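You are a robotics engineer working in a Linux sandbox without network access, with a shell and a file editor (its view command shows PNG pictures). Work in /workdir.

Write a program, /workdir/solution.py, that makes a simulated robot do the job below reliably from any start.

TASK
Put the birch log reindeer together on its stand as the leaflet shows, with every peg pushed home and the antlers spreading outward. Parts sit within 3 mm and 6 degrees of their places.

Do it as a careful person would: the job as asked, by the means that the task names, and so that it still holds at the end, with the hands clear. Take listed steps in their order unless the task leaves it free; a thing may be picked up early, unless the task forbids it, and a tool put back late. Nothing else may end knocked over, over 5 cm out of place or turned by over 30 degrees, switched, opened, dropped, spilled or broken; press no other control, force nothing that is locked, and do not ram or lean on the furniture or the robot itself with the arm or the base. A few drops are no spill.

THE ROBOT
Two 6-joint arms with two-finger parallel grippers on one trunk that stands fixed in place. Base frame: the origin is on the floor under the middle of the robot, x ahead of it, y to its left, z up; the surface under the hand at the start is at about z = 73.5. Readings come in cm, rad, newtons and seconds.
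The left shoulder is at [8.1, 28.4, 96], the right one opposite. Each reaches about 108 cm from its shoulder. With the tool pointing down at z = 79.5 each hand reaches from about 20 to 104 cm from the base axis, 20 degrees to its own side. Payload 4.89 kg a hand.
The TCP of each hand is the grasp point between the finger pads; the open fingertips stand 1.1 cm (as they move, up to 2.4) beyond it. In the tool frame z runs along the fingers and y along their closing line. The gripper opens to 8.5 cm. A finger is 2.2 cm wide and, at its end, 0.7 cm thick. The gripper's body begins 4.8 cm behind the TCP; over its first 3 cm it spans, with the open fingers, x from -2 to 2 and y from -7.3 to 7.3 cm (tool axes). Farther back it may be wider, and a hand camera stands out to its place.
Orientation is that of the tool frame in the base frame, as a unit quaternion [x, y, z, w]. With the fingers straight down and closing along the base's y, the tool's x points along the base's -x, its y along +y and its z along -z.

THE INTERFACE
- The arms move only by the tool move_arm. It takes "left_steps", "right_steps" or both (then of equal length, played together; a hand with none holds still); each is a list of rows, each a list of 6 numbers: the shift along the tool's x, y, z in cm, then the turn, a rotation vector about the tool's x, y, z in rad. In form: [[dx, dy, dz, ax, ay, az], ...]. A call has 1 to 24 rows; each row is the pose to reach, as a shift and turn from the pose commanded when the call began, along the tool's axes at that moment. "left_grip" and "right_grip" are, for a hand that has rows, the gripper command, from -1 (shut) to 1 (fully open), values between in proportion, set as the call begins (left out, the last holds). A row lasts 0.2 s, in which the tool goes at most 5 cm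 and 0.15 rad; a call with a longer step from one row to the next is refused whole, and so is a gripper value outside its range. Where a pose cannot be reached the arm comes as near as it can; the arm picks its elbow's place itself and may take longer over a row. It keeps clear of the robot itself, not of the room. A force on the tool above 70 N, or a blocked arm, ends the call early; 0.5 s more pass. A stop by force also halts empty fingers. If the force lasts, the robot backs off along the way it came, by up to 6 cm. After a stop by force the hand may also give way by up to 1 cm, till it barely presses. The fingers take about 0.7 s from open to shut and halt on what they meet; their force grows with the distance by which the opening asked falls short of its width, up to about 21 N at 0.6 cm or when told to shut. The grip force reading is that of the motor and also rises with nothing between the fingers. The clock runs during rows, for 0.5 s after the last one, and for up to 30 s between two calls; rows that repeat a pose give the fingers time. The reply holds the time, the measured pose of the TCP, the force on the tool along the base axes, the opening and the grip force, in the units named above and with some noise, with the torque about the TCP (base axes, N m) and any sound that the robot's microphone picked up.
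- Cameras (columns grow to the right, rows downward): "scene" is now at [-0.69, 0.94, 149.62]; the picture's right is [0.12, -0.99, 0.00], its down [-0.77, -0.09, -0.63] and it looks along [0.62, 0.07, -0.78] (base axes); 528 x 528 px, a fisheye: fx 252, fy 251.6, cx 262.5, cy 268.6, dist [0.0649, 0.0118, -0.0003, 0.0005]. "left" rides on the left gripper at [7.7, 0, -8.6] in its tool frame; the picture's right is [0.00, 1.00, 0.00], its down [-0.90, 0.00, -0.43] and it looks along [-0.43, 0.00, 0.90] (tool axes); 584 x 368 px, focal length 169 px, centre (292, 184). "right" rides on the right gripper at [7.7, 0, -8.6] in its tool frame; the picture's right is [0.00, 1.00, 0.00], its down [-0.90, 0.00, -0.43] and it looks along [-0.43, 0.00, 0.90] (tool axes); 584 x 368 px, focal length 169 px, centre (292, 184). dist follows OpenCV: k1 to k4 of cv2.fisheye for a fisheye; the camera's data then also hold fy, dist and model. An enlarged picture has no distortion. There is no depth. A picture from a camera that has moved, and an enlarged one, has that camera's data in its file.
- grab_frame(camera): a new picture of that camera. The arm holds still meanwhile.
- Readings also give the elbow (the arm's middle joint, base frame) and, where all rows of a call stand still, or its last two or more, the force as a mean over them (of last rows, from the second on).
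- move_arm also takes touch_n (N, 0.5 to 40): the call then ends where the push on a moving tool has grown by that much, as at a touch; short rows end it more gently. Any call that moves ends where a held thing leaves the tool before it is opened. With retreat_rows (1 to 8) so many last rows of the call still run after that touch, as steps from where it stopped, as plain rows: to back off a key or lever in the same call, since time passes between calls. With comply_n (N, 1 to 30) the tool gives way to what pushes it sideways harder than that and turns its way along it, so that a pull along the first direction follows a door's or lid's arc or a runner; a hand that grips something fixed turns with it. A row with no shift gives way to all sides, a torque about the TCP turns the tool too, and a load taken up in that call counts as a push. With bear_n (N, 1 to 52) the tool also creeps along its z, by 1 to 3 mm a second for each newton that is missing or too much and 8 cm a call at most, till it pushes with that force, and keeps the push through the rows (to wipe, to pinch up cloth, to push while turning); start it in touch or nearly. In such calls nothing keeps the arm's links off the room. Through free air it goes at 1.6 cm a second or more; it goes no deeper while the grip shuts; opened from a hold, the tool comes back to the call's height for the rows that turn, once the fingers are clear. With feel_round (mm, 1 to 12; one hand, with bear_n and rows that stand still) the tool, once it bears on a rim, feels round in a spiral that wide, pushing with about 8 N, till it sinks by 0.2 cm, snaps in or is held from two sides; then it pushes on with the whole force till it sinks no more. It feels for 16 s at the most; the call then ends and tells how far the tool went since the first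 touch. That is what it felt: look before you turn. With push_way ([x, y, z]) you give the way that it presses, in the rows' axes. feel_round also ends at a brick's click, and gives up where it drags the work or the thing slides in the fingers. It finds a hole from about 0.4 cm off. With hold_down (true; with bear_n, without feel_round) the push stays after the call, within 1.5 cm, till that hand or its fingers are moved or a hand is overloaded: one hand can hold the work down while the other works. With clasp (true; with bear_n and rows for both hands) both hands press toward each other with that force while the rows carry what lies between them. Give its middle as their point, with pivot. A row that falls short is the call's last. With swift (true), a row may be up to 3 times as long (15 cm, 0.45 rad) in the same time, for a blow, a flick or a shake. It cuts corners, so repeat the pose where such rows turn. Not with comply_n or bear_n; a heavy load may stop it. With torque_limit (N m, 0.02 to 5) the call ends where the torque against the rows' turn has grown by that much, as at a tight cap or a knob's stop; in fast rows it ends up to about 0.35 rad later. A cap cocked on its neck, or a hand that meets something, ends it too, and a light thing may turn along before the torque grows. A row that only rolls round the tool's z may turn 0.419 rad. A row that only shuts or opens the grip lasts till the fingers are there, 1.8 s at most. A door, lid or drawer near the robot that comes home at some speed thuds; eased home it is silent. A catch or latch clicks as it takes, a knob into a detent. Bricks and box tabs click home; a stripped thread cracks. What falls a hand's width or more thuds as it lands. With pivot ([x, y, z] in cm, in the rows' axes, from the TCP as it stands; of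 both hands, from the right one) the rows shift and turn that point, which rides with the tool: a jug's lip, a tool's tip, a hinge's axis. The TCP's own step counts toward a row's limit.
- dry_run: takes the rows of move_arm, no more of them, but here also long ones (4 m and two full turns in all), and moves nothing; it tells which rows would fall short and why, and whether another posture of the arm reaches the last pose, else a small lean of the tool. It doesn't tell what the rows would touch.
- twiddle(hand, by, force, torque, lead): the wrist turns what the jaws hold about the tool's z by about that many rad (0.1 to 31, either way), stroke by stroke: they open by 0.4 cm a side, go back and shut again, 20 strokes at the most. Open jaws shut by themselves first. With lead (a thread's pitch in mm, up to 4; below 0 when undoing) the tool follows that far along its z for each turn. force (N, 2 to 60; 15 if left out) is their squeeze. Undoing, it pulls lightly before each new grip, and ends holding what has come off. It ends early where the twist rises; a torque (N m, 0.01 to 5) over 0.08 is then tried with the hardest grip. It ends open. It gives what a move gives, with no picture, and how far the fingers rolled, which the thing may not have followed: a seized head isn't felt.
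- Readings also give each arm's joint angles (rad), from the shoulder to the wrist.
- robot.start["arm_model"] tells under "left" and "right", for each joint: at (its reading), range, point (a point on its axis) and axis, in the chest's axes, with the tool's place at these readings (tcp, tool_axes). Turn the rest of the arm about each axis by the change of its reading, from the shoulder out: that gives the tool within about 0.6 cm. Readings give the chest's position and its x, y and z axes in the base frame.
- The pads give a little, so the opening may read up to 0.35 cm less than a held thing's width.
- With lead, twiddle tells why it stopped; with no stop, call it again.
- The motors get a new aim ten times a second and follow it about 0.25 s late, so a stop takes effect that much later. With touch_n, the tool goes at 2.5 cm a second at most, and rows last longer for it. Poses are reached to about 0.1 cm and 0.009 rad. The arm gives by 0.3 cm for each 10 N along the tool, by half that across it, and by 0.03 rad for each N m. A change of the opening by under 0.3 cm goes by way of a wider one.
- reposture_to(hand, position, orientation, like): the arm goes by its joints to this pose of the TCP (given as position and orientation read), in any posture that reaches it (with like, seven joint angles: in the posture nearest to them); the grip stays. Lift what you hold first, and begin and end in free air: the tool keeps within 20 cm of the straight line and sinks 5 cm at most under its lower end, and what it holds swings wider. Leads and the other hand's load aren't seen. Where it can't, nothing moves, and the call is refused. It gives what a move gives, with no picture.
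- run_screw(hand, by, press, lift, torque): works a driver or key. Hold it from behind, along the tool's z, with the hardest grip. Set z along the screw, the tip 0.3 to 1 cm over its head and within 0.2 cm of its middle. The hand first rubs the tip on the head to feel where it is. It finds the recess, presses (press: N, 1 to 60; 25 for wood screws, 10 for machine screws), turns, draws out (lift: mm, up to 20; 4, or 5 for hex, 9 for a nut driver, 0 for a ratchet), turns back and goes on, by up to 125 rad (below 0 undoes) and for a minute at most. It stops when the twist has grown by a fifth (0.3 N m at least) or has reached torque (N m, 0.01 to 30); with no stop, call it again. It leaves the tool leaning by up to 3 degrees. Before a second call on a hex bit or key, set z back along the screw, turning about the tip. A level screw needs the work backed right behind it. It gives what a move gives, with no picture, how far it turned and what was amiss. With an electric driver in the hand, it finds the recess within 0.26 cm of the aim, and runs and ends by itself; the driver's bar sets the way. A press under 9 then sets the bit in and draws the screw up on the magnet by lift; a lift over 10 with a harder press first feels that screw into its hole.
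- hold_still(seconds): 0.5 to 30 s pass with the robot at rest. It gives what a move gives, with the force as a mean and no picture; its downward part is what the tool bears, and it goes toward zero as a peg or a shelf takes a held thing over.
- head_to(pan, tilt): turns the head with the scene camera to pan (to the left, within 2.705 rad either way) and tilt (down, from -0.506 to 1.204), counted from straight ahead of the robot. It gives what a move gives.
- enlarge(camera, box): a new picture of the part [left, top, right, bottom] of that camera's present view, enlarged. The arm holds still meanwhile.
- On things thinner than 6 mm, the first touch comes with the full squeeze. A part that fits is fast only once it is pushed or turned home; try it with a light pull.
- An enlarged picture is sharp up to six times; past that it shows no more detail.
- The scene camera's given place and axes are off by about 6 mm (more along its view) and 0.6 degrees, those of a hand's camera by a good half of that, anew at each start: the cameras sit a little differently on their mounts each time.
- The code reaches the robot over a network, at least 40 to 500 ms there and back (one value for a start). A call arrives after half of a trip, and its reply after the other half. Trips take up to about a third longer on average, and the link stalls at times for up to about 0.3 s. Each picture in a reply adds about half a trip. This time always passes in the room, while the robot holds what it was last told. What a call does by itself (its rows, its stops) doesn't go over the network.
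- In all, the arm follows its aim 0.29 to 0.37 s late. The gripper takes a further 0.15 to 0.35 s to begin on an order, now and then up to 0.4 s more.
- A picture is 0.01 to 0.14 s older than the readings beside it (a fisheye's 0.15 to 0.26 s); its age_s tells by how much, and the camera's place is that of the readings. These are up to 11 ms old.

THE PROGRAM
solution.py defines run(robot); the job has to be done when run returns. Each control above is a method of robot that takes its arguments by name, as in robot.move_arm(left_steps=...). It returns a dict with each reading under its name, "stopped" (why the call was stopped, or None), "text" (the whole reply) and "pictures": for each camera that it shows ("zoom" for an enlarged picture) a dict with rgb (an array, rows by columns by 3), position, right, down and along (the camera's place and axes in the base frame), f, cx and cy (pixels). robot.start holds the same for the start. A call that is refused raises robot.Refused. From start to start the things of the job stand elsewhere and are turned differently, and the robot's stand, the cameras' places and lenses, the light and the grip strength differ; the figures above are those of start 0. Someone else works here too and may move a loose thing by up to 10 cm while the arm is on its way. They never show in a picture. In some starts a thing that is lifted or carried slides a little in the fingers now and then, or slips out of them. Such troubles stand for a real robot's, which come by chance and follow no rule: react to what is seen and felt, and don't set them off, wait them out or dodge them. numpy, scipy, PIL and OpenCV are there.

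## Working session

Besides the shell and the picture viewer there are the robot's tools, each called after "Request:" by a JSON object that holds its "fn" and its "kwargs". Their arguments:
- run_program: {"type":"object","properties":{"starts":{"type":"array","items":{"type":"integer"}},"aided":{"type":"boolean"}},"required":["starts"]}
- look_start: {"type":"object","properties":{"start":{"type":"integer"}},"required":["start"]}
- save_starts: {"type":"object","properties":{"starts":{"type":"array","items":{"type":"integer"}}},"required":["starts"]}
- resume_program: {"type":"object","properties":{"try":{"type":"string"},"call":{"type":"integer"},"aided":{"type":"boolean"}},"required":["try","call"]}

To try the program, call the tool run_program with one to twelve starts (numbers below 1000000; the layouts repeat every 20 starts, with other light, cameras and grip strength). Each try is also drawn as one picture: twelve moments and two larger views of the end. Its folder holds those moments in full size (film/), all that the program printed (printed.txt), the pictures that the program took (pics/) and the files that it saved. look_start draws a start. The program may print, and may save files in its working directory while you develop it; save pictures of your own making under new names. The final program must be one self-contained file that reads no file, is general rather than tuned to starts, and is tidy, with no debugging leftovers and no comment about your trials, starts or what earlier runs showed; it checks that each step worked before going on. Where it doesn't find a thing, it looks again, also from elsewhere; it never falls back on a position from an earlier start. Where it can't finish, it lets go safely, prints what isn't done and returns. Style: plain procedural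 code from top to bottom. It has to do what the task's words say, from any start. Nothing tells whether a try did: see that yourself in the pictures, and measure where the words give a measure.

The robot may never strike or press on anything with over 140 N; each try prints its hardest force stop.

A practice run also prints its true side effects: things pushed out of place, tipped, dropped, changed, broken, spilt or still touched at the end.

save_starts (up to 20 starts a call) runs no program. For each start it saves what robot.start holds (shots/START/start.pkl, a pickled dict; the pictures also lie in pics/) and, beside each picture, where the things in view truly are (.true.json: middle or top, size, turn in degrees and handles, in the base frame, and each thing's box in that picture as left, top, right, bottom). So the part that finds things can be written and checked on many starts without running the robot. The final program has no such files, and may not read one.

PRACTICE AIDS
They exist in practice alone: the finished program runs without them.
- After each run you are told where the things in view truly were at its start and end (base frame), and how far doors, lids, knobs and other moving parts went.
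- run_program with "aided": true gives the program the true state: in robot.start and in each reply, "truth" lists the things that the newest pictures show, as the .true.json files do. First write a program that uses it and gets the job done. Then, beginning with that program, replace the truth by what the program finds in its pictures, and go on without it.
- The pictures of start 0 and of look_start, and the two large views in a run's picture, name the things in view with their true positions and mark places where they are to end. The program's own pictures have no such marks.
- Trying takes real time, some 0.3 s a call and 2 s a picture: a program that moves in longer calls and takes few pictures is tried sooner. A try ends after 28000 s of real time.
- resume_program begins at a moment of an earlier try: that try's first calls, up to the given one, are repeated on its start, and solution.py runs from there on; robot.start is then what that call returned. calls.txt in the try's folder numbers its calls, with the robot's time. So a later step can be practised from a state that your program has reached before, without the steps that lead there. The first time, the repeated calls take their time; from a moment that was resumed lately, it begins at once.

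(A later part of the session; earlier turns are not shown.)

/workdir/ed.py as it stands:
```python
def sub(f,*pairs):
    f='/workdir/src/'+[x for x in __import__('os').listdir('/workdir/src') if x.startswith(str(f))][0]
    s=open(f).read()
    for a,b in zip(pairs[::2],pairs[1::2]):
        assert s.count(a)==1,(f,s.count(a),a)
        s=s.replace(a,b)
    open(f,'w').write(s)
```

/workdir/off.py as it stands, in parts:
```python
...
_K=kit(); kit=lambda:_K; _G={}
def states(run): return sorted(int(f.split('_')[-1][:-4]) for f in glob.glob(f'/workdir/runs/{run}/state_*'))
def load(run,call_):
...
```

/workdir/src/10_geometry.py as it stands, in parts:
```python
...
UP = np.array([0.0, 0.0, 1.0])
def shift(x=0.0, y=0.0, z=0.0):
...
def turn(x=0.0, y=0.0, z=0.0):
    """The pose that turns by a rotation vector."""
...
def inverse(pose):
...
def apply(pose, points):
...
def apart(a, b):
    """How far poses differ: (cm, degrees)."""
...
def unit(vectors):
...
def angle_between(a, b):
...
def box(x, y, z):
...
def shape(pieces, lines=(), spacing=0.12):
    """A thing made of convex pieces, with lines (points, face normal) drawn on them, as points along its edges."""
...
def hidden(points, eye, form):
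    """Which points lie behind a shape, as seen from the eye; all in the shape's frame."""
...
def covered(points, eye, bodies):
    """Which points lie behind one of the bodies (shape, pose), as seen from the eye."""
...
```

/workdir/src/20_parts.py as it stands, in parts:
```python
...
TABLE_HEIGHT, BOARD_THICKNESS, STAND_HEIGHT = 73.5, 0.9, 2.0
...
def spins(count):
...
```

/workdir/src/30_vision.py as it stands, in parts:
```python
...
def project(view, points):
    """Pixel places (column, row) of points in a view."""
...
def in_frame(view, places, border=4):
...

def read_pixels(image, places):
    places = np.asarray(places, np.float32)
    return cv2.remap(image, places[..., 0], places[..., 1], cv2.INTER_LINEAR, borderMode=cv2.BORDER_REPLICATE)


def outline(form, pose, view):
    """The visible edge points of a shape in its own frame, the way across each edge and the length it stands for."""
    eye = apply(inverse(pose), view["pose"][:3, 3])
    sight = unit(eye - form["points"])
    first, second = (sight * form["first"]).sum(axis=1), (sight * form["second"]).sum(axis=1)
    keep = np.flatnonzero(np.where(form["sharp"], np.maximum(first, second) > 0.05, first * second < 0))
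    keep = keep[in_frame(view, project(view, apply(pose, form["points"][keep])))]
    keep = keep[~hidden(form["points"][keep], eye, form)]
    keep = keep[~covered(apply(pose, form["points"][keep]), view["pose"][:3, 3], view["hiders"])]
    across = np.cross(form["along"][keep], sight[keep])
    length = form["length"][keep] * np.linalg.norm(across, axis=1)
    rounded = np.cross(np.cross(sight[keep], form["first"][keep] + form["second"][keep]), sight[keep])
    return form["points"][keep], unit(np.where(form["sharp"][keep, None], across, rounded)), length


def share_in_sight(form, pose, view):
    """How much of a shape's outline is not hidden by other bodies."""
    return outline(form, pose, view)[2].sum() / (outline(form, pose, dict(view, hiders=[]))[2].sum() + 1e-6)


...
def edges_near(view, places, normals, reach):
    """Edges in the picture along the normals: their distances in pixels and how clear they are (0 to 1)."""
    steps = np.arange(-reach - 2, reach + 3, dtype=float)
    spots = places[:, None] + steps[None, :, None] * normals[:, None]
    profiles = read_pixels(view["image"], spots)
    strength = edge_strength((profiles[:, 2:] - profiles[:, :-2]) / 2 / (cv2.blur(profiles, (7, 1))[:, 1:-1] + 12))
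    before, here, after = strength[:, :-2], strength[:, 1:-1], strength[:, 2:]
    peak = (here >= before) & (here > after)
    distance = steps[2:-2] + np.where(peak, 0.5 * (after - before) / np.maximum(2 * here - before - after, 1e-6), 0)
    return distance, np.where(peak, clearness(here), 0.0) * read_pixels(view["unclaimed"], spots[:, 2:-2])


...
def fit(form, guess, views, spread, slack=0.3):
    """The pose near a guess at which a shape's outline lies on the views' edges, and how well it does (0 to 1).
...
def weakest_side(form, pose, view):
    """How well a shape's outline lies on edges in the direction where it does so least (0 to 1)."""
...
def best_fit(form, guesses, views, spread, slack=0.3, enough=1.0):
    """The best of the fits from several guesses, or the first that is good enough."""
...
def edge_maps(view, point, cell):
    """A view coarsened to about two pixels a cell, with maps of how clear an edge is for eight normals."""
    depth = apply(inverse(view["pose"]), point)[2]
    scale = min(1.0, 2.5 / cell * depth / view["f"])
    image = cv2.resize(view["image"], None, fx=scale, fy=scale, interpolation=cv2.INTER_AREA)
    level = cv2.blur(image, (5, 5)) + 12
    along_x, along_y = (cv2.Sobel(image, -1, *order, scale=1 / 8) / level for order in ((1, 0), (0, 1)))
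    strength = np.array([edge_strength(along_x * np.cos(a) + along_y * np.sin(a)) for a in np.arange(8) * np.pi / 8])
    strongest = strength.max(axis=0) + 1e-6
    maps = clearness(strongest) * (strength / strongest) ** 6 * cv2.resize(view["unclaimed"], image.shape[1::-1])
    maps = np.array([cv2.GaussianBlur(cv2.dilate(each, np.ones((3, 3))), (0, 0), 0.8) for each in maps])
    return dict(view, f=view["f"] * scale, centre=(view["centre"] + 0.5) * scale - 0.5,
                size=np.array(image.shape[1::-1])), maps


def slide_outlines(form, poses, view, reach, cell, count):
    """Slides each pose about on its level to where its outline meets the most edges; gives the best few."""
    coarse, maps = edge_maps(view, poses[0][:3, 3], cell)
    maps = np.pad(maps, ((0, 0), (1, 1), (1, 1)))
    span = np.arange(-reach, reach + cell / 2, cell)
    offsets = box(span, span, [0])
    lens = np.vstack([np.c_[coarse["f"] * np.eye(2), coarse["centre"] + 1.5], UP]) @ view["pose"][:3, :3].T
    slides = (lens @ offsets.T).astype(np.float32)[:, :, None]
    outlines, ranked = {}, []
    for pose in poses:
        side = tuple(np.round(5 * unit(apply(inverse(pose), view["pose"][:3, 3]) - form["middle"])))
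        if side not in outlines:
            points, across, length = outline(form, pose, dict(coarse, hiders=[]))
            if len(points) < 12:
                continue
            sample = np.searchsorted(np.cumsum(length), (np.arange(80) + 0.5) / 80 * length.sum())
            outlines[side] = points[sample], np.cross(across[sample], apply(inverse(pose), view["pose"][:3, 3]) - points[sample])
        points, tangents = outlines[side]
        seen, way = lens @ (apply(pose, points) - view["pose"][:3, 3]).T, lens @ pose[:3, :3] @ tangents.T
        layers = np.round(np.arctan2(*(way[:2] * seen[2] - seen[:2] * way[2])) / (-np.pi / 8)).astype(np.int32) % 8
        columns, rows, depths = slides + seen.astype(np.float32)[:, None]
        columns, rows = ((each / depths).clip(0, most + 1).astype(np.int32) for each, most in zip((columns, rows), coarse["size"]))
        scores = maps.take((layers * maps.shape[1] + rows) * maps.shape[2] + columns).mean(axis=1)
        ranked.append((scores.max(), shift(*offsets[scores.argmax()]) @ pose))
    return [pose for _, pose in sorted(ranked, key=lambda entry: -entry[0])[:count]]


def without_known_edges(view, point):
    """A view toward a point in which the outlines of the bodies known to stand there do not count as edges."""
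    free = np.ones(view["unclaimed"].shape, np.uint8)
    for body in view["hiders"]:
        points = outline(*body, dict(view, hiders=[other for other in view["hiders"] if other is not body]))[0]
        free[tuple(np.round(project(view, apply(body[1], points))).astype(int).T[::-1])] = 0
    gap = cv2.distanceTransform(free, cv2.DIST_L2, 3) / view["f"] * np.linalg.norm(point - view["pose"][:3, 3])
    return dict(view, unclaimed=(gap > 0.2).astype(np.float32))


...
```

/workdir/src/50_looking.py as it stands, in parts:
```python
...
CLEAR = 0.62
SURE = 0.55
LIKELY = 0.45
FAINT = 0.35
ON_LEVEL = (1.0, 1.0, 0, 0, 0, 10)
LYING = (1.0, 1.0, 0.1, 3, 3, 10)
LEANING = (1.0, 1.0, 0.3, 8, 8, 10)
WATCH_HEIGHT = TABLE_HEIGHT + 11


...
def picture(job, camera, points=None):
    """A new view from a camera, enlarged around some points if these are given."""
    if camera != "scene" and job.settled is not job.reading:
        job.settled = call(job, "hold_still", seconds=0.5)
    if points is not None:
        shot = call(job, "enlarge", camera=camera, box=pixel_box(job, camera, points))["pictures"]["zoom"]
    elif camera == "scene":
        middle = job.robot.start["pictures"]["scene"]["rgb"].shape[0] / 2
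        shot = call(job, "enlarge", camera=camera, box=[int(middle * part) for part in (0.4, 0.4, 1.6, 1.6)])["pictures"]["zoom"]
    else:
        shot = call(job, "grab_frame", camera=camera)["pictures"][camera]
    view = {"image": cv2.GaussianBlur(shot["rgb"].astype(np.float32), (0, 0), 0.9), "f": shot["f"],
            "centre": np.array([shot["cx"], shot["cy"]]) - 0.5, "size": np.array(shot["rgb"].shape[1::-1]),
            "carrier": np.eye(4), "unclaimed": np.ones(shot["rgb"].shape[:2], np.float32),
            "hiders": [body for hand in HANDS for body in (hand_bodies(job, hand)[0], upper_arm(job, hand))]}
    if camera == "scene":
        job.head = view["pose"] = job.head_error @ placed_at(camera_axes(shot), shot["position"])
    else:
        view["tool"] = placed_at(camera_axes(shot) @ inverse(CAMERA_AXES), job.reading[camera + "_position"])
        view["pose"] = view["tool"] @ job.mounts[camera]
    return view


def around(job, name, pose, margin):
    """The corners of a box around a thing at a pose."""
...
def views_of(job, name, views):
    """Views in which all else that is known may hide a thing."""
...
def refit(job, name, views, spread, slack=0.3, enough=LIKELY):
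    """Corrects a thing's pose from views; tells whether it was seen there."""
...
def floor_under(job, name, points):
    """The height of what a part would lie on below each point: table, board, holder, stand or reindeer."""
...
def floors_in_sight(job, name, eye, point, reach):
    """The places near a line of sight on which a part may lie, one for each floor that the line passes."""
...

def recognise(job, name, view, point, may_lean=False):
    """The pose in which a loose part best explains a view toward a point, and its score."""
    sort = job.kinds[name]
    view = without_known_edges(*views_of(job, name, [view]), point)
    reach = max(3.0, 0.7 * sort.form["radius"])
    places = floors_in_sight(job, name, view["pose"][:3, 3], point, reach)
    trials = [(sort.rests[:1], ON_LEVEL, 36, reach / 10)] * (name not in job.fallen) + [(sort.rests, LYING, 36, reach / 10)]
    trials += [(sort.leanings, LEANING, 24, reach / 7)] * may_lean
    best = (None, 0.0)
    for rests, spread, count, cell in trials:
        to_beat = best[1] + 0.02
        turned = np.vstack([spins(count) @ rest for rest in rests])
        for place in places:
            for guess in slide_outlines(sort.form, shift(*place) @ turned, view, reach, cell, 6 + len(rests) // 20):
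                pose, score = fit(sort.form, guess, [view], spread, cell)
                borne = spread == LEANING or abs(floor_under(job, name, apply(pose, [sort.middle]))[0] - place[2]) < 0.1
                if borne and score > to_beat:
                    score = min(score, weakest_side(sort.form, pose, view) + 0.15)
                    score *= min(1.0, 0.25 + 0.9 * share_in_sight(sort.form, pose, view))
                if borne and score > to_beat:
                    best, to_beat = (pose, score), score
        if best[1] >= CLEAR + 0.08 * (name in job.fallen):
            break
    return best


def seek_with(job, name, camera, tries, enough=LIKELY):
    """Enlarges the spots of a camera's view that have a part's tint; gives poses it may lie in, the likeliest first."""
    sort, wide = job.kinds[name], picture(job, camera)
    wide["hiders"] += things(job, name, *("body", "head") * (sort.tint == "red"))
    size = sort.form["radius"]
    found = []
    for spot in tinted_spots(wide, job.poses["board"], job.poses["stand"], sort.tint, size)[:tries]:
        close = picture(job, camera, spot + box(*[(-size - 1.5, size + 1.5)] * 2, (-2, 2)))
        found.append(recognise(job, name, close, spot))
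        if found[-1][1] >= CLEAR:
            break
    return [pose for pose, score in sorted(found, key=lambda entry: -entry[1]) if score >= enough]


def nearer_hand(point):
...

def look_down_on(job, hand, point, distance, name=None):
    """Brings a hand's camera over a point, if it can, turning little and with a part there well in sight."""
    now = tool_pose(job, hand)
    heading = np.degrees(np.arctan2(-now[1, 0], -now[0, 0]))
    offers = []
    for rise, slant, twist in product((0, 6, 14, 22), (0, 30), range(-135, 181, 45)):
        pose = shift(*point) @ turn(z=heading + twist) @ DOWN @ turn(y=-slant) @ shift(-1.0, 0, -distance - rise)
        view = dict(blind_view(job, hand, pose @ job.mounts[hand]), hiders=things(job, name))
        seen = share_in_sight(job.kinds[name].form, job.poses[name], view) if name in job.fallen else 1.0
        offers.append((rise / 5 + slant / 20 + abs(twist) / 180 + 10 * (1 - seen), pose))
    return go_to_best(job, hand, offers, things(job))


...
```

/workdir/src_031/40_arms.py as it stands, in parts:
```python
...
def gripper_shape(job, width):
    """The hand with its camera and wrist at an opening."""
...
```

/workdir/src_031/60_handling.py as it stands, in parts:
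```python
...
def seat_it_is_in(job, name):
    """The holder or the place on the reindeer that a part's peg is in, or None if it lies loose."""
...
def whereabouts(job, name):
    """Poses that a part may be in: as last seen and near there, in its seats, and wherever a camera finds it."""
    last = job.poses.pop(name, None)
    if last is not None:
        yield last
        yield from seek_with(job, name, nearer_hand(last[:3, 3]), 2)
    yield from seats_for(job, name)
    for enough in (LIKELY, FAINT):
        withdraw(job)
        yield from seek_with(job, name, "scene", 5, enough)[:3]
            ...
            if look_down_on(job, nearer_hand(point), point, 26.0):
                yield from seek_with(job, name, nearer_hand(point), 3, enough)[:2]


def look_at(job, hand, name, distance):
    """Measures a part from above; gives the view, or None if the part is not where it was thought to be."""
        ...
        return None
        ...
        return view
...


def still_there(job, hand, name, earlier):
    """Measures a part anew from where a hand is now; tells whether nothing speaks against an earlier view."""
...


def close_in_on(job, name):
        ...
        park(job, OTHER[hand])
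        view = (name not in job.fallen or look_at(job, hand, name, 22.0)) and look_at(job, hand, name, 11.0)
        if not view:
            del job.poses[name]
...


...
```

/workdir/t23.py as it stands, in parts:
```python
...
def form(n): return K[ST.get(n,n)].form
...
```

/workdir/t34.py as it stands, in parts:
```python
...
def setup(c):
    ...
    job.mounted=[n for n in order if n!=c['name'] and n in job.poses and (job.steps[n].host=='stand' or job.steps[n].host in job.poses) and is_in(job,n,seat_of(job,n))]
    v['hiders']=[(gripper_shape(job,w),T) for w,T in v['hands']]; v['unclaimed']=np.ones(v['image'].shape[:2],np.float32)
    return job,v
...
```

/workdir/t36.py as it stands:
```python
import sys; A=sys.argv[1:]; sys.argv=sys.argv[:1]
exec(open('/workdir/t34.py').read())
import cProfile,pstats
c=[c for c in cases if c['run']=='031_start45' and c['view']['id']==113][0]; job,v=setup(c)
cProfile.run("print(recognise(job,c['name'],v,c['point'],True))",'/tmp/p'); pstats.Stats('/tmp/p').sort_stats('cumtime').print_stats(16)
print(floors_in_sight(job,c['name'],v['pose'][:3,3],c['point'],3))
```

```bash
cat /tmp/bash_jobs.1000/de0b78286bf5/std*
```

```text
real	11m20.814s
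user	20m14.511s
sys	0m2.640s
antler F look hand n 34 time mean 15.5 max 28.1
     right 10 0.68#612 0.69#365 0.70#607 0.70#611 0.70#699 0.74#608  | old 8 0.68 0.68 0.71 0.74 0.79
     near 2 0.56#610 0.65#609  | old 4 0.57 0.64 0.66 0.71
     wrong 22 0.87#633 0.52#644 0.50#553 0.44#706 0.35#645 0.33#704  | old 22 0.68 0.66 0.65 0.63 0.61
antler F seek hand n 2 time mean 1.5 max 2.0
     wrong 2 0.32#551 0.19#550  | old 2 0.27 0.2
     missed [551]
antler F seek scene n 25 time mean 1.6 max 3.0
     right 3 0.62#697 0.73#532 0.82#363  | old 3 0.76 0.76 0.85
     near 2 0.45#681 0.64#606  | old 2 0.41 0.67
     wrong 20 0.37#631 0.36#604 0.35#641 0.35#546 0.34#531 0.33#700  | old 20 0.57 0.35 0.34 0.32 0.31
body - look hand n 14 time mean 4.9 max 15.6
     right 10 0.66#20 0.67#505 0.69#255 0.72#140 0.72#665 0.74#620  | old 10 0.65 0.71 0.72 0.77 0.77
     wrong 4 0.43#88 0.41#90 0.38#91 0.36#92  | old 4 0.73 0.64 0.63 0.59
body - seek scene n 15 time mean 2.7 max 6.0
     right 7 0.69#160 0.75#380 0.75#635 0.76#555 0.81#110 0.82#170  | old 7 0.72 0.76 0.77 0.79 0.83
     wrong 8 0.84#55 0.31#10 0.29#85 0.28#100 0.28#0 0.25#83  | old 8 0.86 0.49 0.32 0.29 0.28
     missed [55]
body F look hand n 23 time mean 4.5 max 24.8
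     right 21 0.45#671 0.69#670 0.69#672 0.71#16 0.71#233 0.72#668  | old 22 0.5 0.72 0.75 0.76 0.78
     near 2 0.43#591 0.48#590  | old 1 0.84
     missed [591]
body F seek scene n 15 time mean 2.8 max 6.6
     right 7 0.68#15 0.75#299 0.77#521 0.80#232 0.81#246 0.83#142  | old 8 0.76 0.78 0.79 0.81 0.84
     near 3 0.54#589 0.54#621 0.80#666  | old 2 0.63 0.83
     wrong 5 0.67#256 0.27#141 0.26#258 0.19#259 0.00#257  | old 5 0.61 0.28 0.26 0.23 0.18
     missed [256]
head - look hand n 11 time mean 0.7 max 1.1
     right 11 0.70#530 0.71#45 0.72#115 0.72#545 0.72#640 0.74#145  | old 11 0.73 0.74 0.75 0.75 0.75
head - seek scene n 9 time mean 1.6 max 3.7
     right 3 0.77#405 0.79#230 0.82#95  | old 3 0.79 0.82 0.84
     wrong 6 0.33#65 0.27#105 0.27#30 0.26#40 0.22#130 0.21#155  | old 6 0.3 0.29 0.29 0.26 0.24
head F look hand n 25 time mean 3.0 max 19.9
     right 24 0.62#377 0.70#629 0.71#626 0.72#628 0.73#239 0.73#680  | old 24 0.69 0.71 0.75 0.75 0.76
     wrong 1 0.35#717  | old 1 0.45
head F seek hand n 5 time mean 2.6 max 5.6
     near 1 0.46#721  | old 1 0.5
     wrong 4 0.12#722 0.12#720 0.07#719 0.06#723  | old 4 0.24 0.15 0.15 0.11
head F seek scene n 17 time mean 1.8 max 3.5
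     right 12 0.68#624 0.69#376 0.71#168 0.74#166 0.79#398 0.79#600  | old 12 0.71 0.72 0.74 0.78 0.81
     near 1 0.38#713  | old 1 0.43
     wrong 4 0.34#716 0.30#715 0.19#718 0.19#714  | old 4 0.42 0.32 0.23 0.2
     missed [713]
leg - look hand n 2 time mean 3.0 max 4.2
     right 2 0.54#450 0.54#460  | old 2 0.62 0.62
leg - seek hand n 1 time mean 1.1 max 1.1
     wrong 1 0.20#260  | old 1 0.24
leg F look hand n 36 time mean 1.3 max 2.6
     right 35 0.51#471 0.53#477 0.53#575 0.54#457 0.54#493 0.55#458  | old 29 0.52 0.53 0.53 0.54 0.54
     near 0   | old 1 0.27
     wrong 1 0.31#468  | old 6 0.27 0.23 0.23 0.22 0.22
leg F seek hand n 44 time mean 0.6 max 1.1
     right 7 0.54#486 0.55#465 0.58#483 0.64#481 0.69#485 0.71#489  | old 7 0.53 0.58 0.61 0.64 0.68
     wrong 37 0.38#308 0.37#295 0.35#344 0.34#192 0.33#269 0.31#305  | old 37 0.37 0.37 0.35 0.33 0.32
     missed [269, 274, 277, 280, 283, 291, 295, 300, 302, 305, 308, 311, 327, 344]
leg F seek scene n 14 time mean 0.8 max 1.5
     right 11 0.54#451 0.54#574 0.58#406 0.58#470 0.58#490 0.60#383  | old 11 0.67 0.67 0.68 0.69 0.7
     wrong 3 0.32#266 0.15#318 0.06#174  | old 3 0.35 0.21 0.07
     missed [266]
neck - look hand n 7 time mean 1.2 max 3.9
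     right 7 0.52#500 0.63#150 0.74#125 0.74#690 0.75#60 0.76#80  | old 7 0.69 0.72 0.74 0.74 0.74
neck - seek scene n 6 time mean 0.9 max 1.6
     right 6 0.65#75 0.67#50 0.67#355 0.68#5 0.73#120 0.73#595  | old 6 0.67 0.68 0.69 0.7 0.75
neck F look hand n 23 time mean 2.3 max 4.7
     right 20 0.59#352 0.61#528 0.65#509 0.65#653 0.66#543 0.67#396  | old 20 0.57 0.59 0.66 0.67 0.67
     wrong 3 0.13#426 0.13#417 0.12#436  | old 3 0.07 0.06 0.05
neck F seek hand n 29 time mean 1.5 max 3.2
     right 13 0.54#439 0.55#413 0.55#420 0.56#425 0.57#428 0.59#430  | old 1 0.71
     wrong 16 0.47#249 0.42#431 0.42#424 0.42#418 0.42#411 0.40#437  | old 28 0.31 0.31 0.31 0.3 0.3
neck F seek scene n 10 time mean 1.5 max 3.4
     right 10 0.56#410 0.58#351 0.58#441 0.59#507 0.62#395 0.68#652  | old 8 0.6 0.61 0.67 0.69 0.72
     wrong 0   | old 2 0.37 0.37
nose F look hand n 11 time mean 1.0 max 1.6
     right 7 0.65#569 0.78#568 0.78#570 0.81#659 0.81#661 0.82#401  | old 10 0.78 0.82 0.83 0.85 0.85
     near 4 0.54#567 0.60#660 0.62#658 0.72#241  | old 1 0.85
nose F seek hand n 1 time mean 0.5 max 0.5
     right 1 0.70#400  | old 1 0.75
nose F seek scene n 4 time mean 0.7 max 0.9
     right 4 0.58#240 0.61#566 0.65#378 0.67#657  | old 4 0.61 0.63 0.68 0.69
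```

```bash
cd /workdir; python t35.py a "[633,644,553,706,609,610,551,681,606,591,590,671,55,256,666,500,150,249,567,660,658,241,450,451,269,88]" | tail -1
```

```text
     right 4 0.58#240 0.61#566 0.65#378 0.67#657  | old 4 0.61 0.63 0.68 0.69
```

View /workdir/pics/a.png

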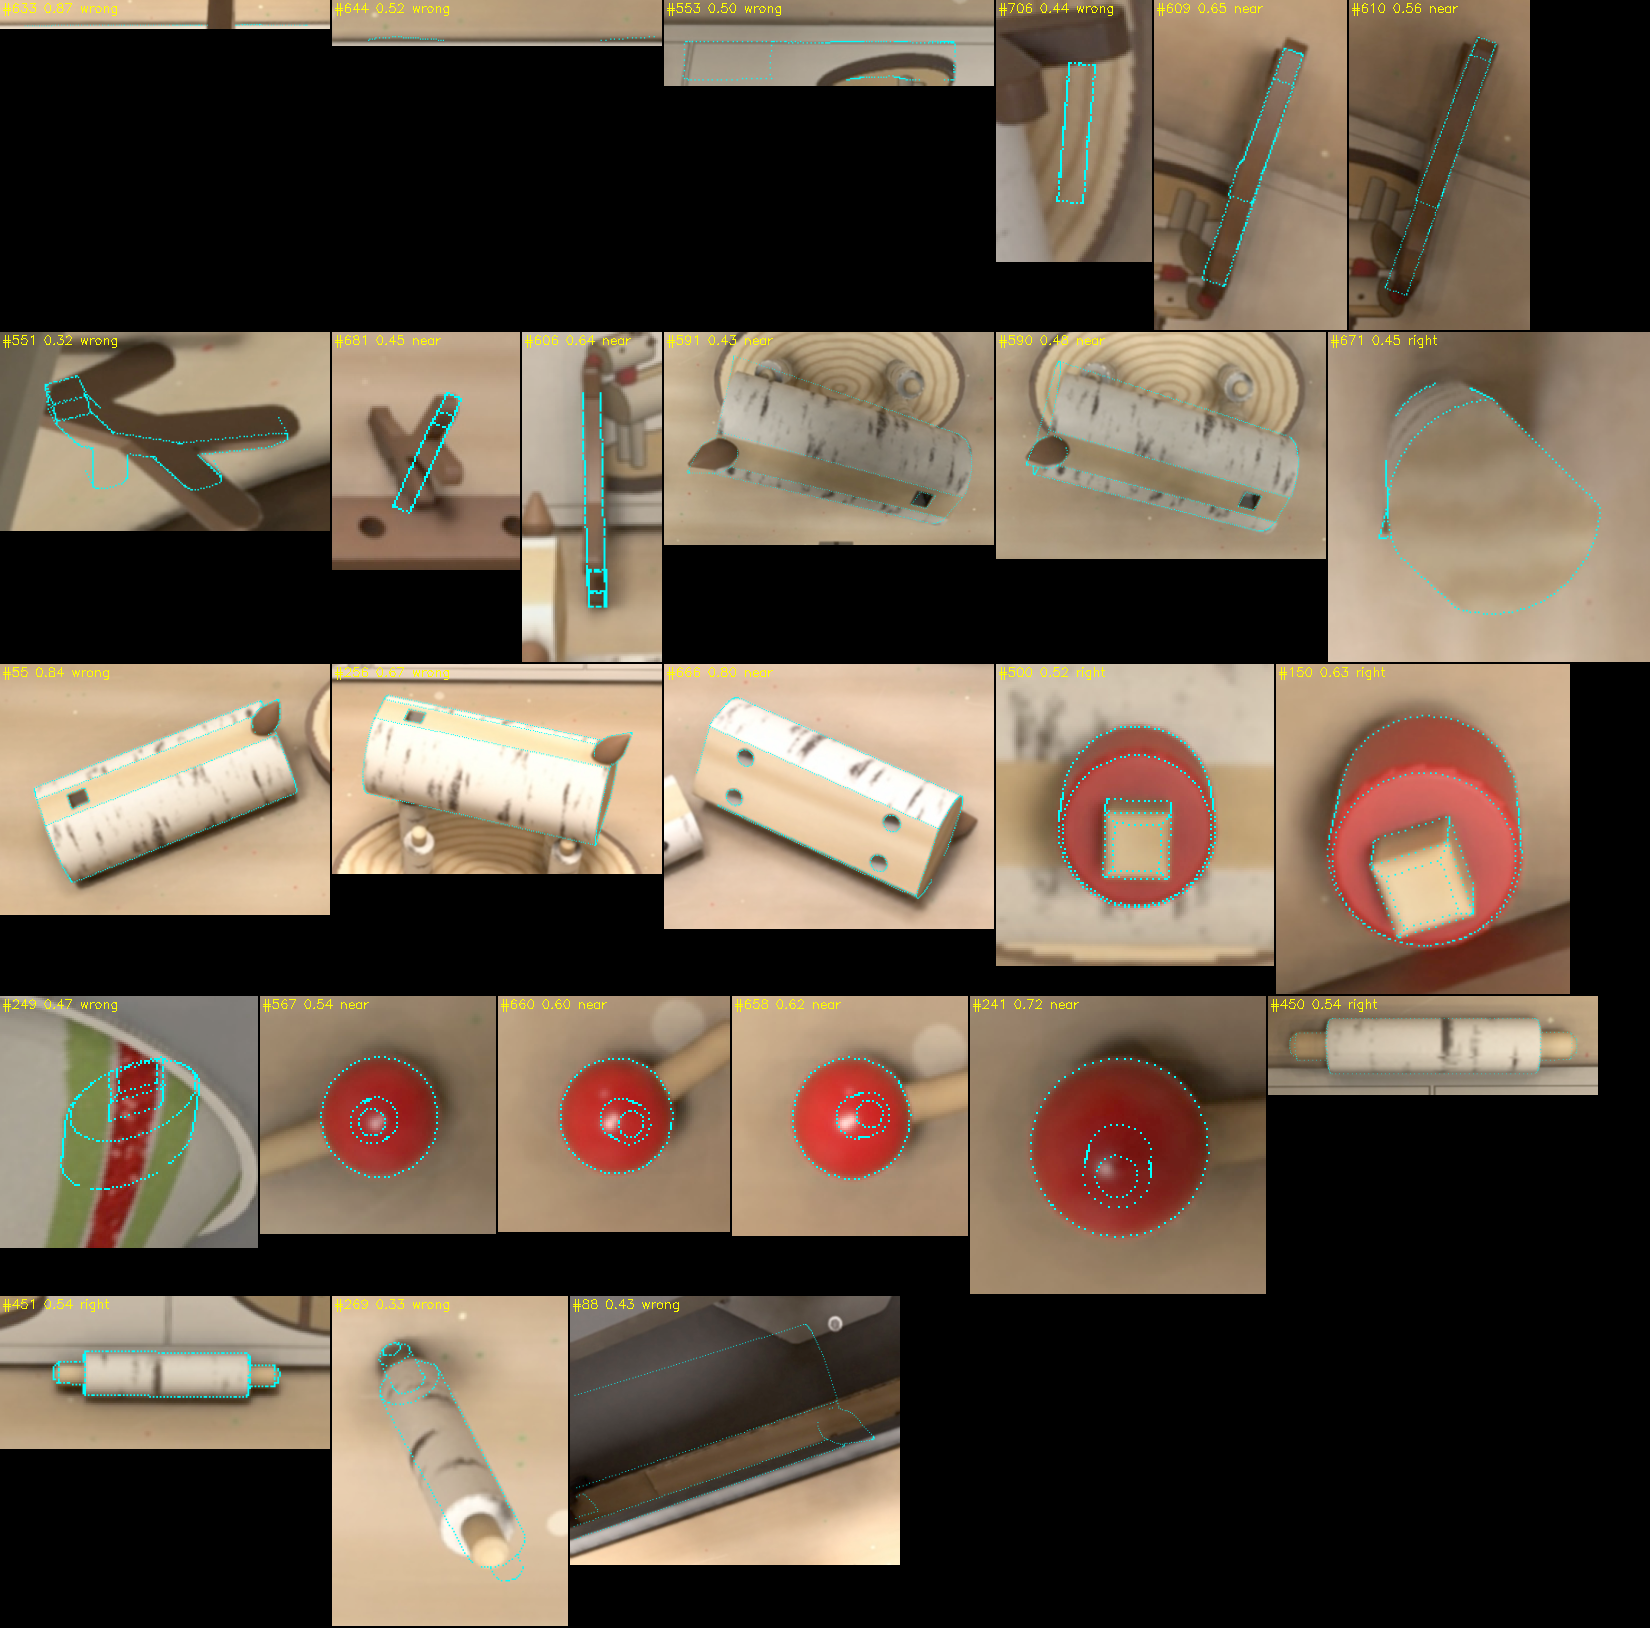

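```bash
cd /workdir; python - <<'E'
from ed import sub
sub(30,'''    keep = keep[in_frame(view, project(view, apply(pose, form["points"][keep])))]
''','''    if not whole:
        keep = keep[is_free(view, project(view, apply(pose, form["points"][keep])))]
        keep = keep[~covered(apply(pose, form["points"][keep]), view["pose"][:3, 3], view["hiders"])]
''','''    keep = keep[~hidden(form["points"][keep], eye, form)]
    keep = keep[~covered(apply(pose, form["points"][keep]), view["pose"][:3, 3], view["hiders"])]
''','''    keep = keep[~hidden(form["points"][keep], eye, form)]
''','def outline(form, pose, view):','def outline(form, pose, view, whole=False):',
'''    """How much of a shape's outline is not hidden by other bodies."""
    return outline(form, pose, view)[2].sum() / (outline(form, pose, dict(view, hiders=[]))[2].sum() + 1e-6)
''','''    """How much of a shape's outline is in the picture and not hidden by other bodies."""
    return outline(form, pose, view)[2].sum() / (outline(form, pose, view, whole=True)[2].sum() + 1e-6)
''','''def read_pixels(''','''def is_free(view, places):
    """Which pixel places lie in a view, and off the edges there that known things have claimed."""
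    free = in_frame(view, places)
    if "claimed" in view:
        free[free] = ~view["claimed"][tuple(np.round(places[free]).astype(int).T[::-1])]
    return free


def read_pixels(''',
''' * read_pixels(view["unclaimed"], spots[:, 2:-2])''',''' * is_free(view, spots[:, 2:-2])''',
''' * cv2.resize(view["unclaimed"], image.shape[1::-1])
''','''
    if "claimed" in view:
        maps *= 1 - cv2.resize(view["claimed"].astype(np.float32), image.shape[1::-1])
''','''    return dict(view, f=view["f"] * scale, centre=(view["centre"] + 0.5) * scale - 0.5,
                size=np.array(image.shape[1::-1])), maps
''','''    lens = np.c_[view["f"] * scale * np.eye(2), (view["centre"] + 0.5) * scale + 1]
    return np.pad(maps, ((0, 0), (1, 1), (1, 1))), np.vstack([lens, UP]) @ view["pose"][:3, :3].T
''','''    """A view coarsened to about two pixels a cell, with maps of how clear an edge is for eight normals."""
''','''    """Maps of how clear an edge is for eight normals, at about two pixels a cell, and the matrix that projects onto them."""
''','''    free = np.ones(view["unclaimed"].shape, np.uint8)''','''    free = np.ones(view["size"][::-1], np.uint8)''',
'''    return dict(view, unclaimed=(gap > 0.2).astype(np.float32))''','''    return dict(view, claimed=gap < 0.2)''')
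s=open('/workdir/src/30_vision.py').read()
a=s.index('def slide_outlines'); b=s.index('def without_known_edges')
s=s[:a]+'''def slide_outlines(form, poses, view, reach, cell, count):
    """Slides each pose about on its level to where its outline meets the most edges; gives the best few."""
    maps, lens = edge_maps(view, poses[0][:3, 3], cell)
    (height, width), eye = maps.shape[1:], view["pose"][:3, 3]
    span = np.arange(-reach, reach + cell / 2, cell)
    offsets = box(span, span, [0])
    slides = (lens @ offsets.T).astype(np.float32)[:, :, None]
    outlines, ranked = {}, []
    for pose in poses:
        own_eye = apply(inverse(pose), eye)
        side = tuple(np.round(5 * unit(own_eye - form["middle"])))
        if side not in outlines:
            points, across, length = outline(form, pose, view, whole=form["radius"] < 10)
            if len(points) < 12:
                continue
            sample = np.searchsorted(np.cumsum(length), (np.arange(90) + 0.5) / 90 * length.sum())
            outlines[side] = points[sample], np.cross(across[sample], own_eye - points[sample])
        points, tangents = outlines[side]
        seen, way = lens @ (apply(pose, points) - eye).T, lens @ pose[:3, :3] @ tangents.T
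        layers = np.round(np.arctan2(*(way[:2] * seen[2] - seen[:2] * way[2])) / (-np.pi / 8)).astype(np.int32) % 8
        columns, rows, depths = slides + seen.astype(np.float32)[:, None]
        columns, rows = (columns / depths).clip(0, width - 1), (rows / depths).clip(0, height - 1)
        scores = maps.take((layers * height + rows.astype(np.int32)) * width + columns.astype(np.int32)).mean(axis=1)
        ranked.append((scores.max(), shift(*offsets[scores.argmax()]) @ pose))
    return [pose for _, pose in sorted(ranked, key=lambda entry: -entry[0])[:count]]


'''+s[b:]
open('/workdir/src/30_vision.py','w').write(s)
sub(50,''' "unclaimed": np.ones(shot["rgb"].shape[:2], np.float32),''','')
s=open('/workdir/src/50_looking.py').read()
a=s.index('def recognise'); b=s.index('def seek_with')
s=s[:a]+'''def headings(sort, rest, count):
    """A pose on a floor spun to so many headings, leaving out those that look alike."""
    poses = spins(count) @ rest
    twists = apart(poses[:, None], rest @ sort.alike)[1].min(axis=1)
    return poses[:1 + np.argmax(np.r_[twists[1:] < 6, True])]


def recognise(job, name, view, point):
    """The pose in which a loose part best explains a view toward a point, and its score."""
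    sort, fallen = job.kinds[name], name in job.fallen
    view = without_known_edges(*views_of(job, name, [view]), point)
    reach = max(3.0, 0.7 * sort.form["radius"])
    places = floors_in_sight(job, name, view["pose"][:3, 3], point, reach)
    upright, lying = (sort.rests[:1], 36, reach / 10, ON_LEVEL), (sort.rests, 36, reach / 10, LYING)
    best = (None, 0.0)
    for rests, count, cell, spread in (lying, (sort.leanings, 24, reach / 7, LEANING)) if fallen else (upright, lying):
        to_beat = best[1] + 0.02
        poses = np.vstack([headings(sort, rest, count) for rest in rests])
        for place in places:
            for guess in slide_outlines(sort.form, shift(*place) @ poses, view, reach, cell, 6 + len(rests) // 20):
                pose, score = fit(sort.form, guess, [view], spread, cell)
                borne = spread == LEANING or abs(floor_under(job, name, apply(pose, [sort.middle]))[0] - place[2]) < 0.1
                if borne and score > to_beat:
                    score = min(score, weakest_side(sort.form, pose, view) + 0.15)
                    score *= min(1.0, 0.15 + share_in_sight(sort.form, pose, view))
                if borne and score > to_beat:
                    best, to_beat = (pose, score), score
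        if best[1] >= CLEAR + 0.08 * fallen:
            break
    return best


def fit_in_depth(job, name, sightings):
    """The pose that best explains several views at once, and its score. Each view comes with the pose that it suggests."""
    sort = job.kinds[name]
    views, guesses = [], []
    for view, pose in sightings:
        middle = apply(pose, sort.middle)
        views.append(without_known_edges(*views_of(job, name, [view]), middle))
        guesses += [shift(*depth * unit(middle - view["pose"][:3, 3])) @ pose for depth in (0, -0.8, 0.8, -1.6, 1.6)]
    pose = best_fit(sort.form, guesses, views, ANYHOW, 0.5)[0]
    return fit(sort.form, pose, views, ANYHOW, 0.2)


'''+s[b:]
open('/workdir/src/50_looking.py','w').write(s)
sub(50,'''LEANING = (1.0, 1.0, 0.3, 8, 8, 10)
''','''LEANING = (1.0, 1.0, 0.3, 8, 8, 10)
ANYHOW = (0.7, 0.7, 0.7, 8, 8, 8)
''','''def look_down_on(job, hand, point, distance, name=None):
    """Brings a hand's camera over a point, if it can, turning little and with a part there well in sight."""
''','''def look_down_on(job, hand, point, distance, name=None, earlier=None):
    """Brings a hand's camera over a point if it can, with a fallen part there well in sight and not as in an earlier view."""
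''','''        seen = share_in_sight(job.kinds[name].form, job.poses[name], view) if name in job.fallen else 1.0
        offers.append((rise / 5 + slant / 20 + abs(twist) / 180 + 10 * (1 - seen), pose))
''','''        cost = rise / 5 + slant / 20 + abs(twist) / 180
        if name in job.fallen:
            cost -= 8 * np.log(outline(job.kinds[name].form, job.poses[name], view)[2].sum() + 0.1)
        if earlier:
            cost += max(0, 4 - angle_between(earlier["pose"][:3, 3] - point, view["pose"][:3, 3] - point) / 8)
        offers.append((cost, pose))
''')
s=open('/workdir/src/60_handling.py').read()
a=s.index('def look_at'); b=s.index('def still_there')
s=s[:a]+'''def look_at(job, hand, name, distance, enough, earlier=None):
    """Measures a part from above, to agree with an earlier view; gives the view, or None if the part is not there."""
    last, middle = job.poses[name], apply(job.poses[name], job.kinds[name].middle)
    if not look_down_on(job, hand, middle, distance, name, earlier):
        return None
    view = picture(job, hand, around(job, name, last, distance / 10))
    in_seat = ((0.4, 0.4, 0.4, 5, 5, 5), 0.4, SURE) if name in job.fallen else ((0.4, 0.4, 0, 2, 2, 2), 0.4, LIKELY)
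    if seat_it_is_in(job, name) is not None and refit(job, name, [view], *in_seat):
        return view
    pose, score = recognise(job, name, view, middle)
    if earlier and score >= FAINT:
        pose, score = fit_in_depth(job, name, [(earlier, last), (view, pose)])
    if score < enough:
        return None
    job.poses[name] = pose
    return view


'''+s[b:]
open('/workdir/src/60_handling.py','w').write(s)
sub(60,'''        view = (name not in job.fallen or look_at(job, hand, name, 22.0)) and look_at(job, hand, name, 11.0)
''','''        if name in job.fallen:
            from_afar = look_at(job, hand, name, 22.0, FAINT)
            view = from_afar and look_at(job, hand, name, 11.0, LIKELY, from_afar)
        else:
            view = look_at(job, hand, name, 11.0, SURE)
''','''                yield from seek_with(job, name, nearer_hand(point), 3, enough)[:2]
''','''                yield from seek_with(job, name, nearer_hand(point), 3, enough)[:2]
        job.fallen.add(name)
''')
E
sed -i "s/; v\['unclaimed'\]=np.ones(v\['image'\].shape\[:2\],np.float32)//; s/c\['point'\],c\['mode'\]!=.*/c['point'])/" t34.py; sed -i 's/,True))/))/' t36.py
grep -n "share_in_sight\|edge_maps\|may_lean" src/*.py debug_tail.py | cut -c1-170;  OMP_NUM_THREADS=1 python t36.py | cut -c1-150 | head -14
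python - <<'E'
exec(open('/workdir/off.py').read())
for n in('leg','neck','nose','antler'): print(n,[len(headings(_K[n],r,36)) for r in _K[n].rests],[len(headings(_K[n],r,24)) for r in _K[n].leanings][:20])
E
```

```text
src/30_vision.py:47:def share_in_sight(form, pose, view):
src/30_vision.py:141:def edge_maps(view, point, cell):
src/30_vision.py:160:    maps, lens = edge_maps(view, poses[0][:3, 3], cell)
src/50_looking.py:147:                    score *= min(1.0, 0.15 + share_in_sight(sort.form, pose, view))
src/60_handling.py:109:    if share_in_sight(form, job.poses[name], new) < 0.25:
(array([[-0.212, -0.976, -0.041, 52.415],
       [-0.005,  0.043, -0.999,  7.41 ],
       [ 0.977, -0.211, -0.014, 74.849],
       [ 0.   ,  0.   ,  0.   ,  1.   ]]), np.float64(0.21173070060021554))
Tue Dec 22 07:09:48 2026    /tmp/p

         3294756 function calls (3294736 primitive calls) in 22.747 seconds

   Ordered by: cumulative time
   List reduced from 257 to 16 due to restriction <16>

   ncalls  tottime  percall  cumtime  percall filename:lineno(function)
        1    0.000    0.000   22.747   22.747 {built-in method builtins.exec}
        1    0.000    0.000   22.747   22.747 <string>:1(<module>)
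leg [18] [24, 24, 24, 24, 1, 1]
neck [9, 18, 18, 36] [24, 24, 24, 24, 24, 24, 24, 24, 24, 24, 24, 24, 24, 24, 24, 24]
nose [36, 1] [24, 24, 24, 24, 24, 24, 24, 24, 1, 1]
antler [36, 36, 36] [24, 24, 24, 24, 24, 24, 24, 24, 24, 24, 24, 24, 24, 24, 24, 24, 24, 24, 24, 24]
```

```bash
cd /workdir; python - <<'E'
from ed import sub
sub(30,'whole=form["radius"] < 10)','whole=True)','''            if len(points) < 12:
                continue
            sample''','''            sample''')
sub(50,'''        pose, score = best_fit(form, guesses, [view], ON_LEVEL, 0.6) if guesses else (None, 0.0)
''','''        pose, score = best_fit(form, guesses, [view], ON_LEVEL, 0.6)
''','''        if not guesses:
            continue
''','')
E
cat > t38.py <<'E'
exec(open('/workdir/off.py').read())
import os
top=TABLE_HEIGHT+2.9
for run in [r for r in sorted(os.listdir('runs')) if r[:3] in('023','031')]:
    D=pickle.load(open(f'runs/{run}/dbg.pkl','rb')); job=load(run,states(run)[0]); out=[]
    def V(i):
        v=dict(D['views'][i]); v['image']=cv2.imdecode(v['jpg'],1).astype(np.float32); v['hiders']=[(gripper_shape(job,w),T) for w,T in v['hands']]; return v
    v=V(0); eye,sight=v['pose'][:3,3],v['pose'][:3,2]; middle=shift(*eye+sight*(top-eye[2])/sight[2])
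    F=D['fits']; old={n:next(f for f in F if f['name']==n) for n in('stand','board','leaflet')}
    for n,poses,reach in(('stand',[middle@s for s in spins(36)[:18]],27),('board',[old['stand']['pose']@shift(z=-2)@turn(z=a+b) for a in(0,180) for b in range(-6,7,3)],12),('leaflet',[old['board']['pose']@shift(y=16)@turn(z=a) for a in range(-15,16,3)],9)):
        f=_K[n].form; T,s=best_fit(f,slide_outlines(f,poses,v,reach,.6,3),[v],ON_LEVEL,.6); out.append('%s %.2f/%.2f d%.2f'%(n[:2],s,old[n]['score'],apart(T,old[n]['pose'])[0]))
    for n in('board','leaflet'):
        f0=next(f for f in F if f['name']==n and len(f['views'])==2); vs=[V(i) for i,_ in f0['views']]; job.poses=dict(vs[0]['poses']); f=_K[n].form; g=job.poses[n]
        gs=[p for w in vs for p in slide_outlines(f,[g],w,2.4,.3,1)]; T,s=best_fit(f,gs+[g],views_of(job,n,vs),ON_LEVEL,.6)
        out.append('%s %.2f/%.2f d%.2f %s'%(n[:2],s,f0['score'],apart(T,f0['pose'])[0],np.round([apart(x,T)[0] for x in gs+[g]],1)))
    print(run[-2:],*out)
E
OMP_NUM_THREADS=1 python t38.py
```

```text
Traceback (most recent call last):
  File "/workdir/t38.py", line 5, in <module>
    D=pickle.load(open(f'runs/{run}/dbg.pkl','rb')); job=load(run,states(run)[0]); out=[]
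                                                                  ~~~~~~~~~~~^^^
IndexError: list index out of range
```

```bash
cd /workdir; time ./rt b "(c['fallen'] and (c['sort'] in ('nose',) or kindof(c)=='pos' and (i%3==0 or c['sort']=='antler') or i%7==0 or i in (633,644,553,706,591,590,671,256,249,269,713,721))) or (not c['fallen'] and (i%10==0 or i in (88,90,91,92)))"
```

```text
antler F look hand n 17 time mean 9.1 max 27.1
     right 11 0.65#609 0.68#612 0.69#365 0.70#611 0.73#607 0.75#533  | old 8 0.68 0.68 0.71 0.74 0.79
     near 1 0.56#610  | old 4 0.57 0.64 0.66 0.71
     wrong 5 0.55#644 0.54#633 0.42#706 0.30#616 0.29#553  | old 5 0.68 0.56 0.55 0.53 0.46
antler F seek hand n 1 time mean 6.7 max 6.7
     wrong 1 0.50#551  | old 1 0.27
     missed [551]
antler F seek scene n 7 time mean 6.5 max 19.4
     right 4 0.71#681 0.73#532 0.74#697 0.84#363  | old 3 0.76 0.76 0.85
     near 0   | old 2 0.41 0.67
     wrong 3 0.79#606 0.37#546 0.33#700  | old 2 0.29 0.27
     missed [606]
body - look hand n 10 time mean 3.9 max 7.8
     right 6 0.62#20 0.72#140 0.74#620 0.74#650 0.75#710 0.76#520  | old 6 0.65 0.77 0.77 0.77 0.78
     wrong 4 0.38#91 0.38#88 0.33#90 0.31#92  | old 4 0.73 0.64 0.63 0.59
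body - seek scene n 7 time mean 3.5 max 7.3
     right 4 0.69#160 0.75#380 0.81#110 0.82#170  | old 4 0.72 0.79 0.83 0.84
     wrong 3 0.31#10 0.28#100 0.28#0  | old 3 0.32 0.29 0.25
body F look hand n 9 time mean 8.7 max 26.9
     right 8 0.45#671 0.69#672 0.73#590 0.76#669 0.77#447 0.77#525  | old 9 0.5 0.72 0.75 0.79 0.81
     near 1 0.50#591  | old 0
body F seek scene n 7 time mean 10.2 max 26.5
     right 4 0.64#621 0.71#15 0.81#246 0.83#372  | old 3 0.78 0.84 0.86
     near 1 0.81#666  | old 2 0.63 0.83
     wrong 2 0.77#256 0.22#259  | old 2 0.61 0.26
     missed [256]
head - look hand n 3 time mean 1.1 max 1.1
     right 3 0.70#530 0.72#640 0.77#70  | old 3 0.73 0.75 0.79
head - seek scene n 4 time mean 2.3 max 2.8
     right 1 0.79#230  | old 1 0.82
     wrong 3 0.28#40 0.28#30 0.22#130  | old 3 0.26 0.24 0.22
head F look hand n 8 time mean 1.6 max 2.0
     right 8 0.74#627 0.75#399 0.77#117 0.77#603 0.77#630 0.79#679  | old 8 0.76 0.77 0.77 0.79 0.8
head F seek hand n 1 time mean 11.4 max 11.4
     right 1 0.81#721  | old 0
     near 0   | old 1 0.5
head F seek scene n 9 time mean 4.1 max 10.3
     right 7 0.68#624 0.71#168 0.79#600 0.83#238 0.83#675 0.85#360  | old 7 0.71 0.74 0.81 0.85 0.86
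     near 1 0.43#713  | old 1 0.43
     wrong 1 0.19#714  | old 1 0.23
     missed [713]
leg - look hand n 2 time mean 1.2 max 1.6
     right 2 0.56#460 0.65#450  | old 2 0.62 0.62
leg - seek hand n 1 time mean 1.6 max 1.6
     wrong 1 0.21#260  | old 1 0.24
leg F look hand n 17 time mean 1.5 max 3.2
     right 16 0.50#471 0.53#477 0.64#455 0.67#322 0.67#333 0.67#456  | old 14 0.52 0.54 0.57 0.62 0.66
     wrong 1 0.21#469  | old 3 0.27 0.23 0.22
leg F seek hand n 25 time mean 2.4 max 3.8
     right 8 0.55#465 0.56#486 0.61#483 0.64#291 0.64#300 0.65#327  | old 5 0.53 0.58 0.61 0.72 0.75
     near 1 0.39#269  | old 0
     wrong 16 0.42#280 0.41#308 0.38#217 0.37#315 0.37#224 0.28#287  | old 20 0.37 0.37 0.33 0.31 0.24
     missed [269, 280, 308]
leg F seek scene n 8 time mean 1.5 max 1.8
     right 5 0.63#574 0.67#406 0.67#490 0.71#585 0.75#369  | old 5 0.67 0.7 0.7 0.7 0.74
     wrong 3 0.57#266 0.18#203 0.17#175  | old 3 0.36 0.35 0.07
     missed [266]
neck - look hand n 6 time mean 1.0 max 1.1
     right 6 0.62#500 0.70#150 0.74#60 0.74#690 0.76#80 0.76#350  | old 6 0.69 0.72 0.74 0.74 0.76
neck - seek scene n 2 time mean 1.3 max 1.7
     right 2 0.67#50 0.73#120  | old 2 0.67 0.75
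neck F look hand n 8 time mean 3.2 max 5.2
     right 8 0.61#528 0.66#543 0.67#396 0.68#511 0.68#654 0.69#561  | old 8 0.59 0.67 0.67 0.67 0.69
neck F seek hand n 8 time mean 4.6 max 8.2
     right 5 0.64#420 0.66#413 0.67#423 0.70#414 0.70#432  | old 0
     wrong 3 0.47#249 0.43#427 0.24#434  | old 8 0.3 0.3 0.28 0.28 0.24
neck F seek scene n 5 time mean 3.5 max 7.4
     right 5 0.59#351 0.65#441 0.66#507 0.69#540 0.75#560  | old 4 0.61 0.67 0.74 0.75
     wrong 0   | old 1 0.37
nose F look hand n 11 time mean 0.9 max 1.5
     right 11 0.64#567 0.66#569 0.69#658 0.72#660 0.78#241 0.78#568  | old 10 0.78 0.82 0.83 0.85 0.85
     near 0   | old 1 0.85
nose F seek hand n 1 time mean 0.6 max 0.6
     right 1 0.70#400  | old 1 0.75
nose F seek scene n 4 time mean 1.7 max 1.8
     right 1 0.58#240  | old 4 0.61 0.63 0.68 0.69
     near 3 0.64#566 0.69#378 0.70#657  | old 0
real	6m35.574s
user	11m53.723s
sys	0m1.707s
```

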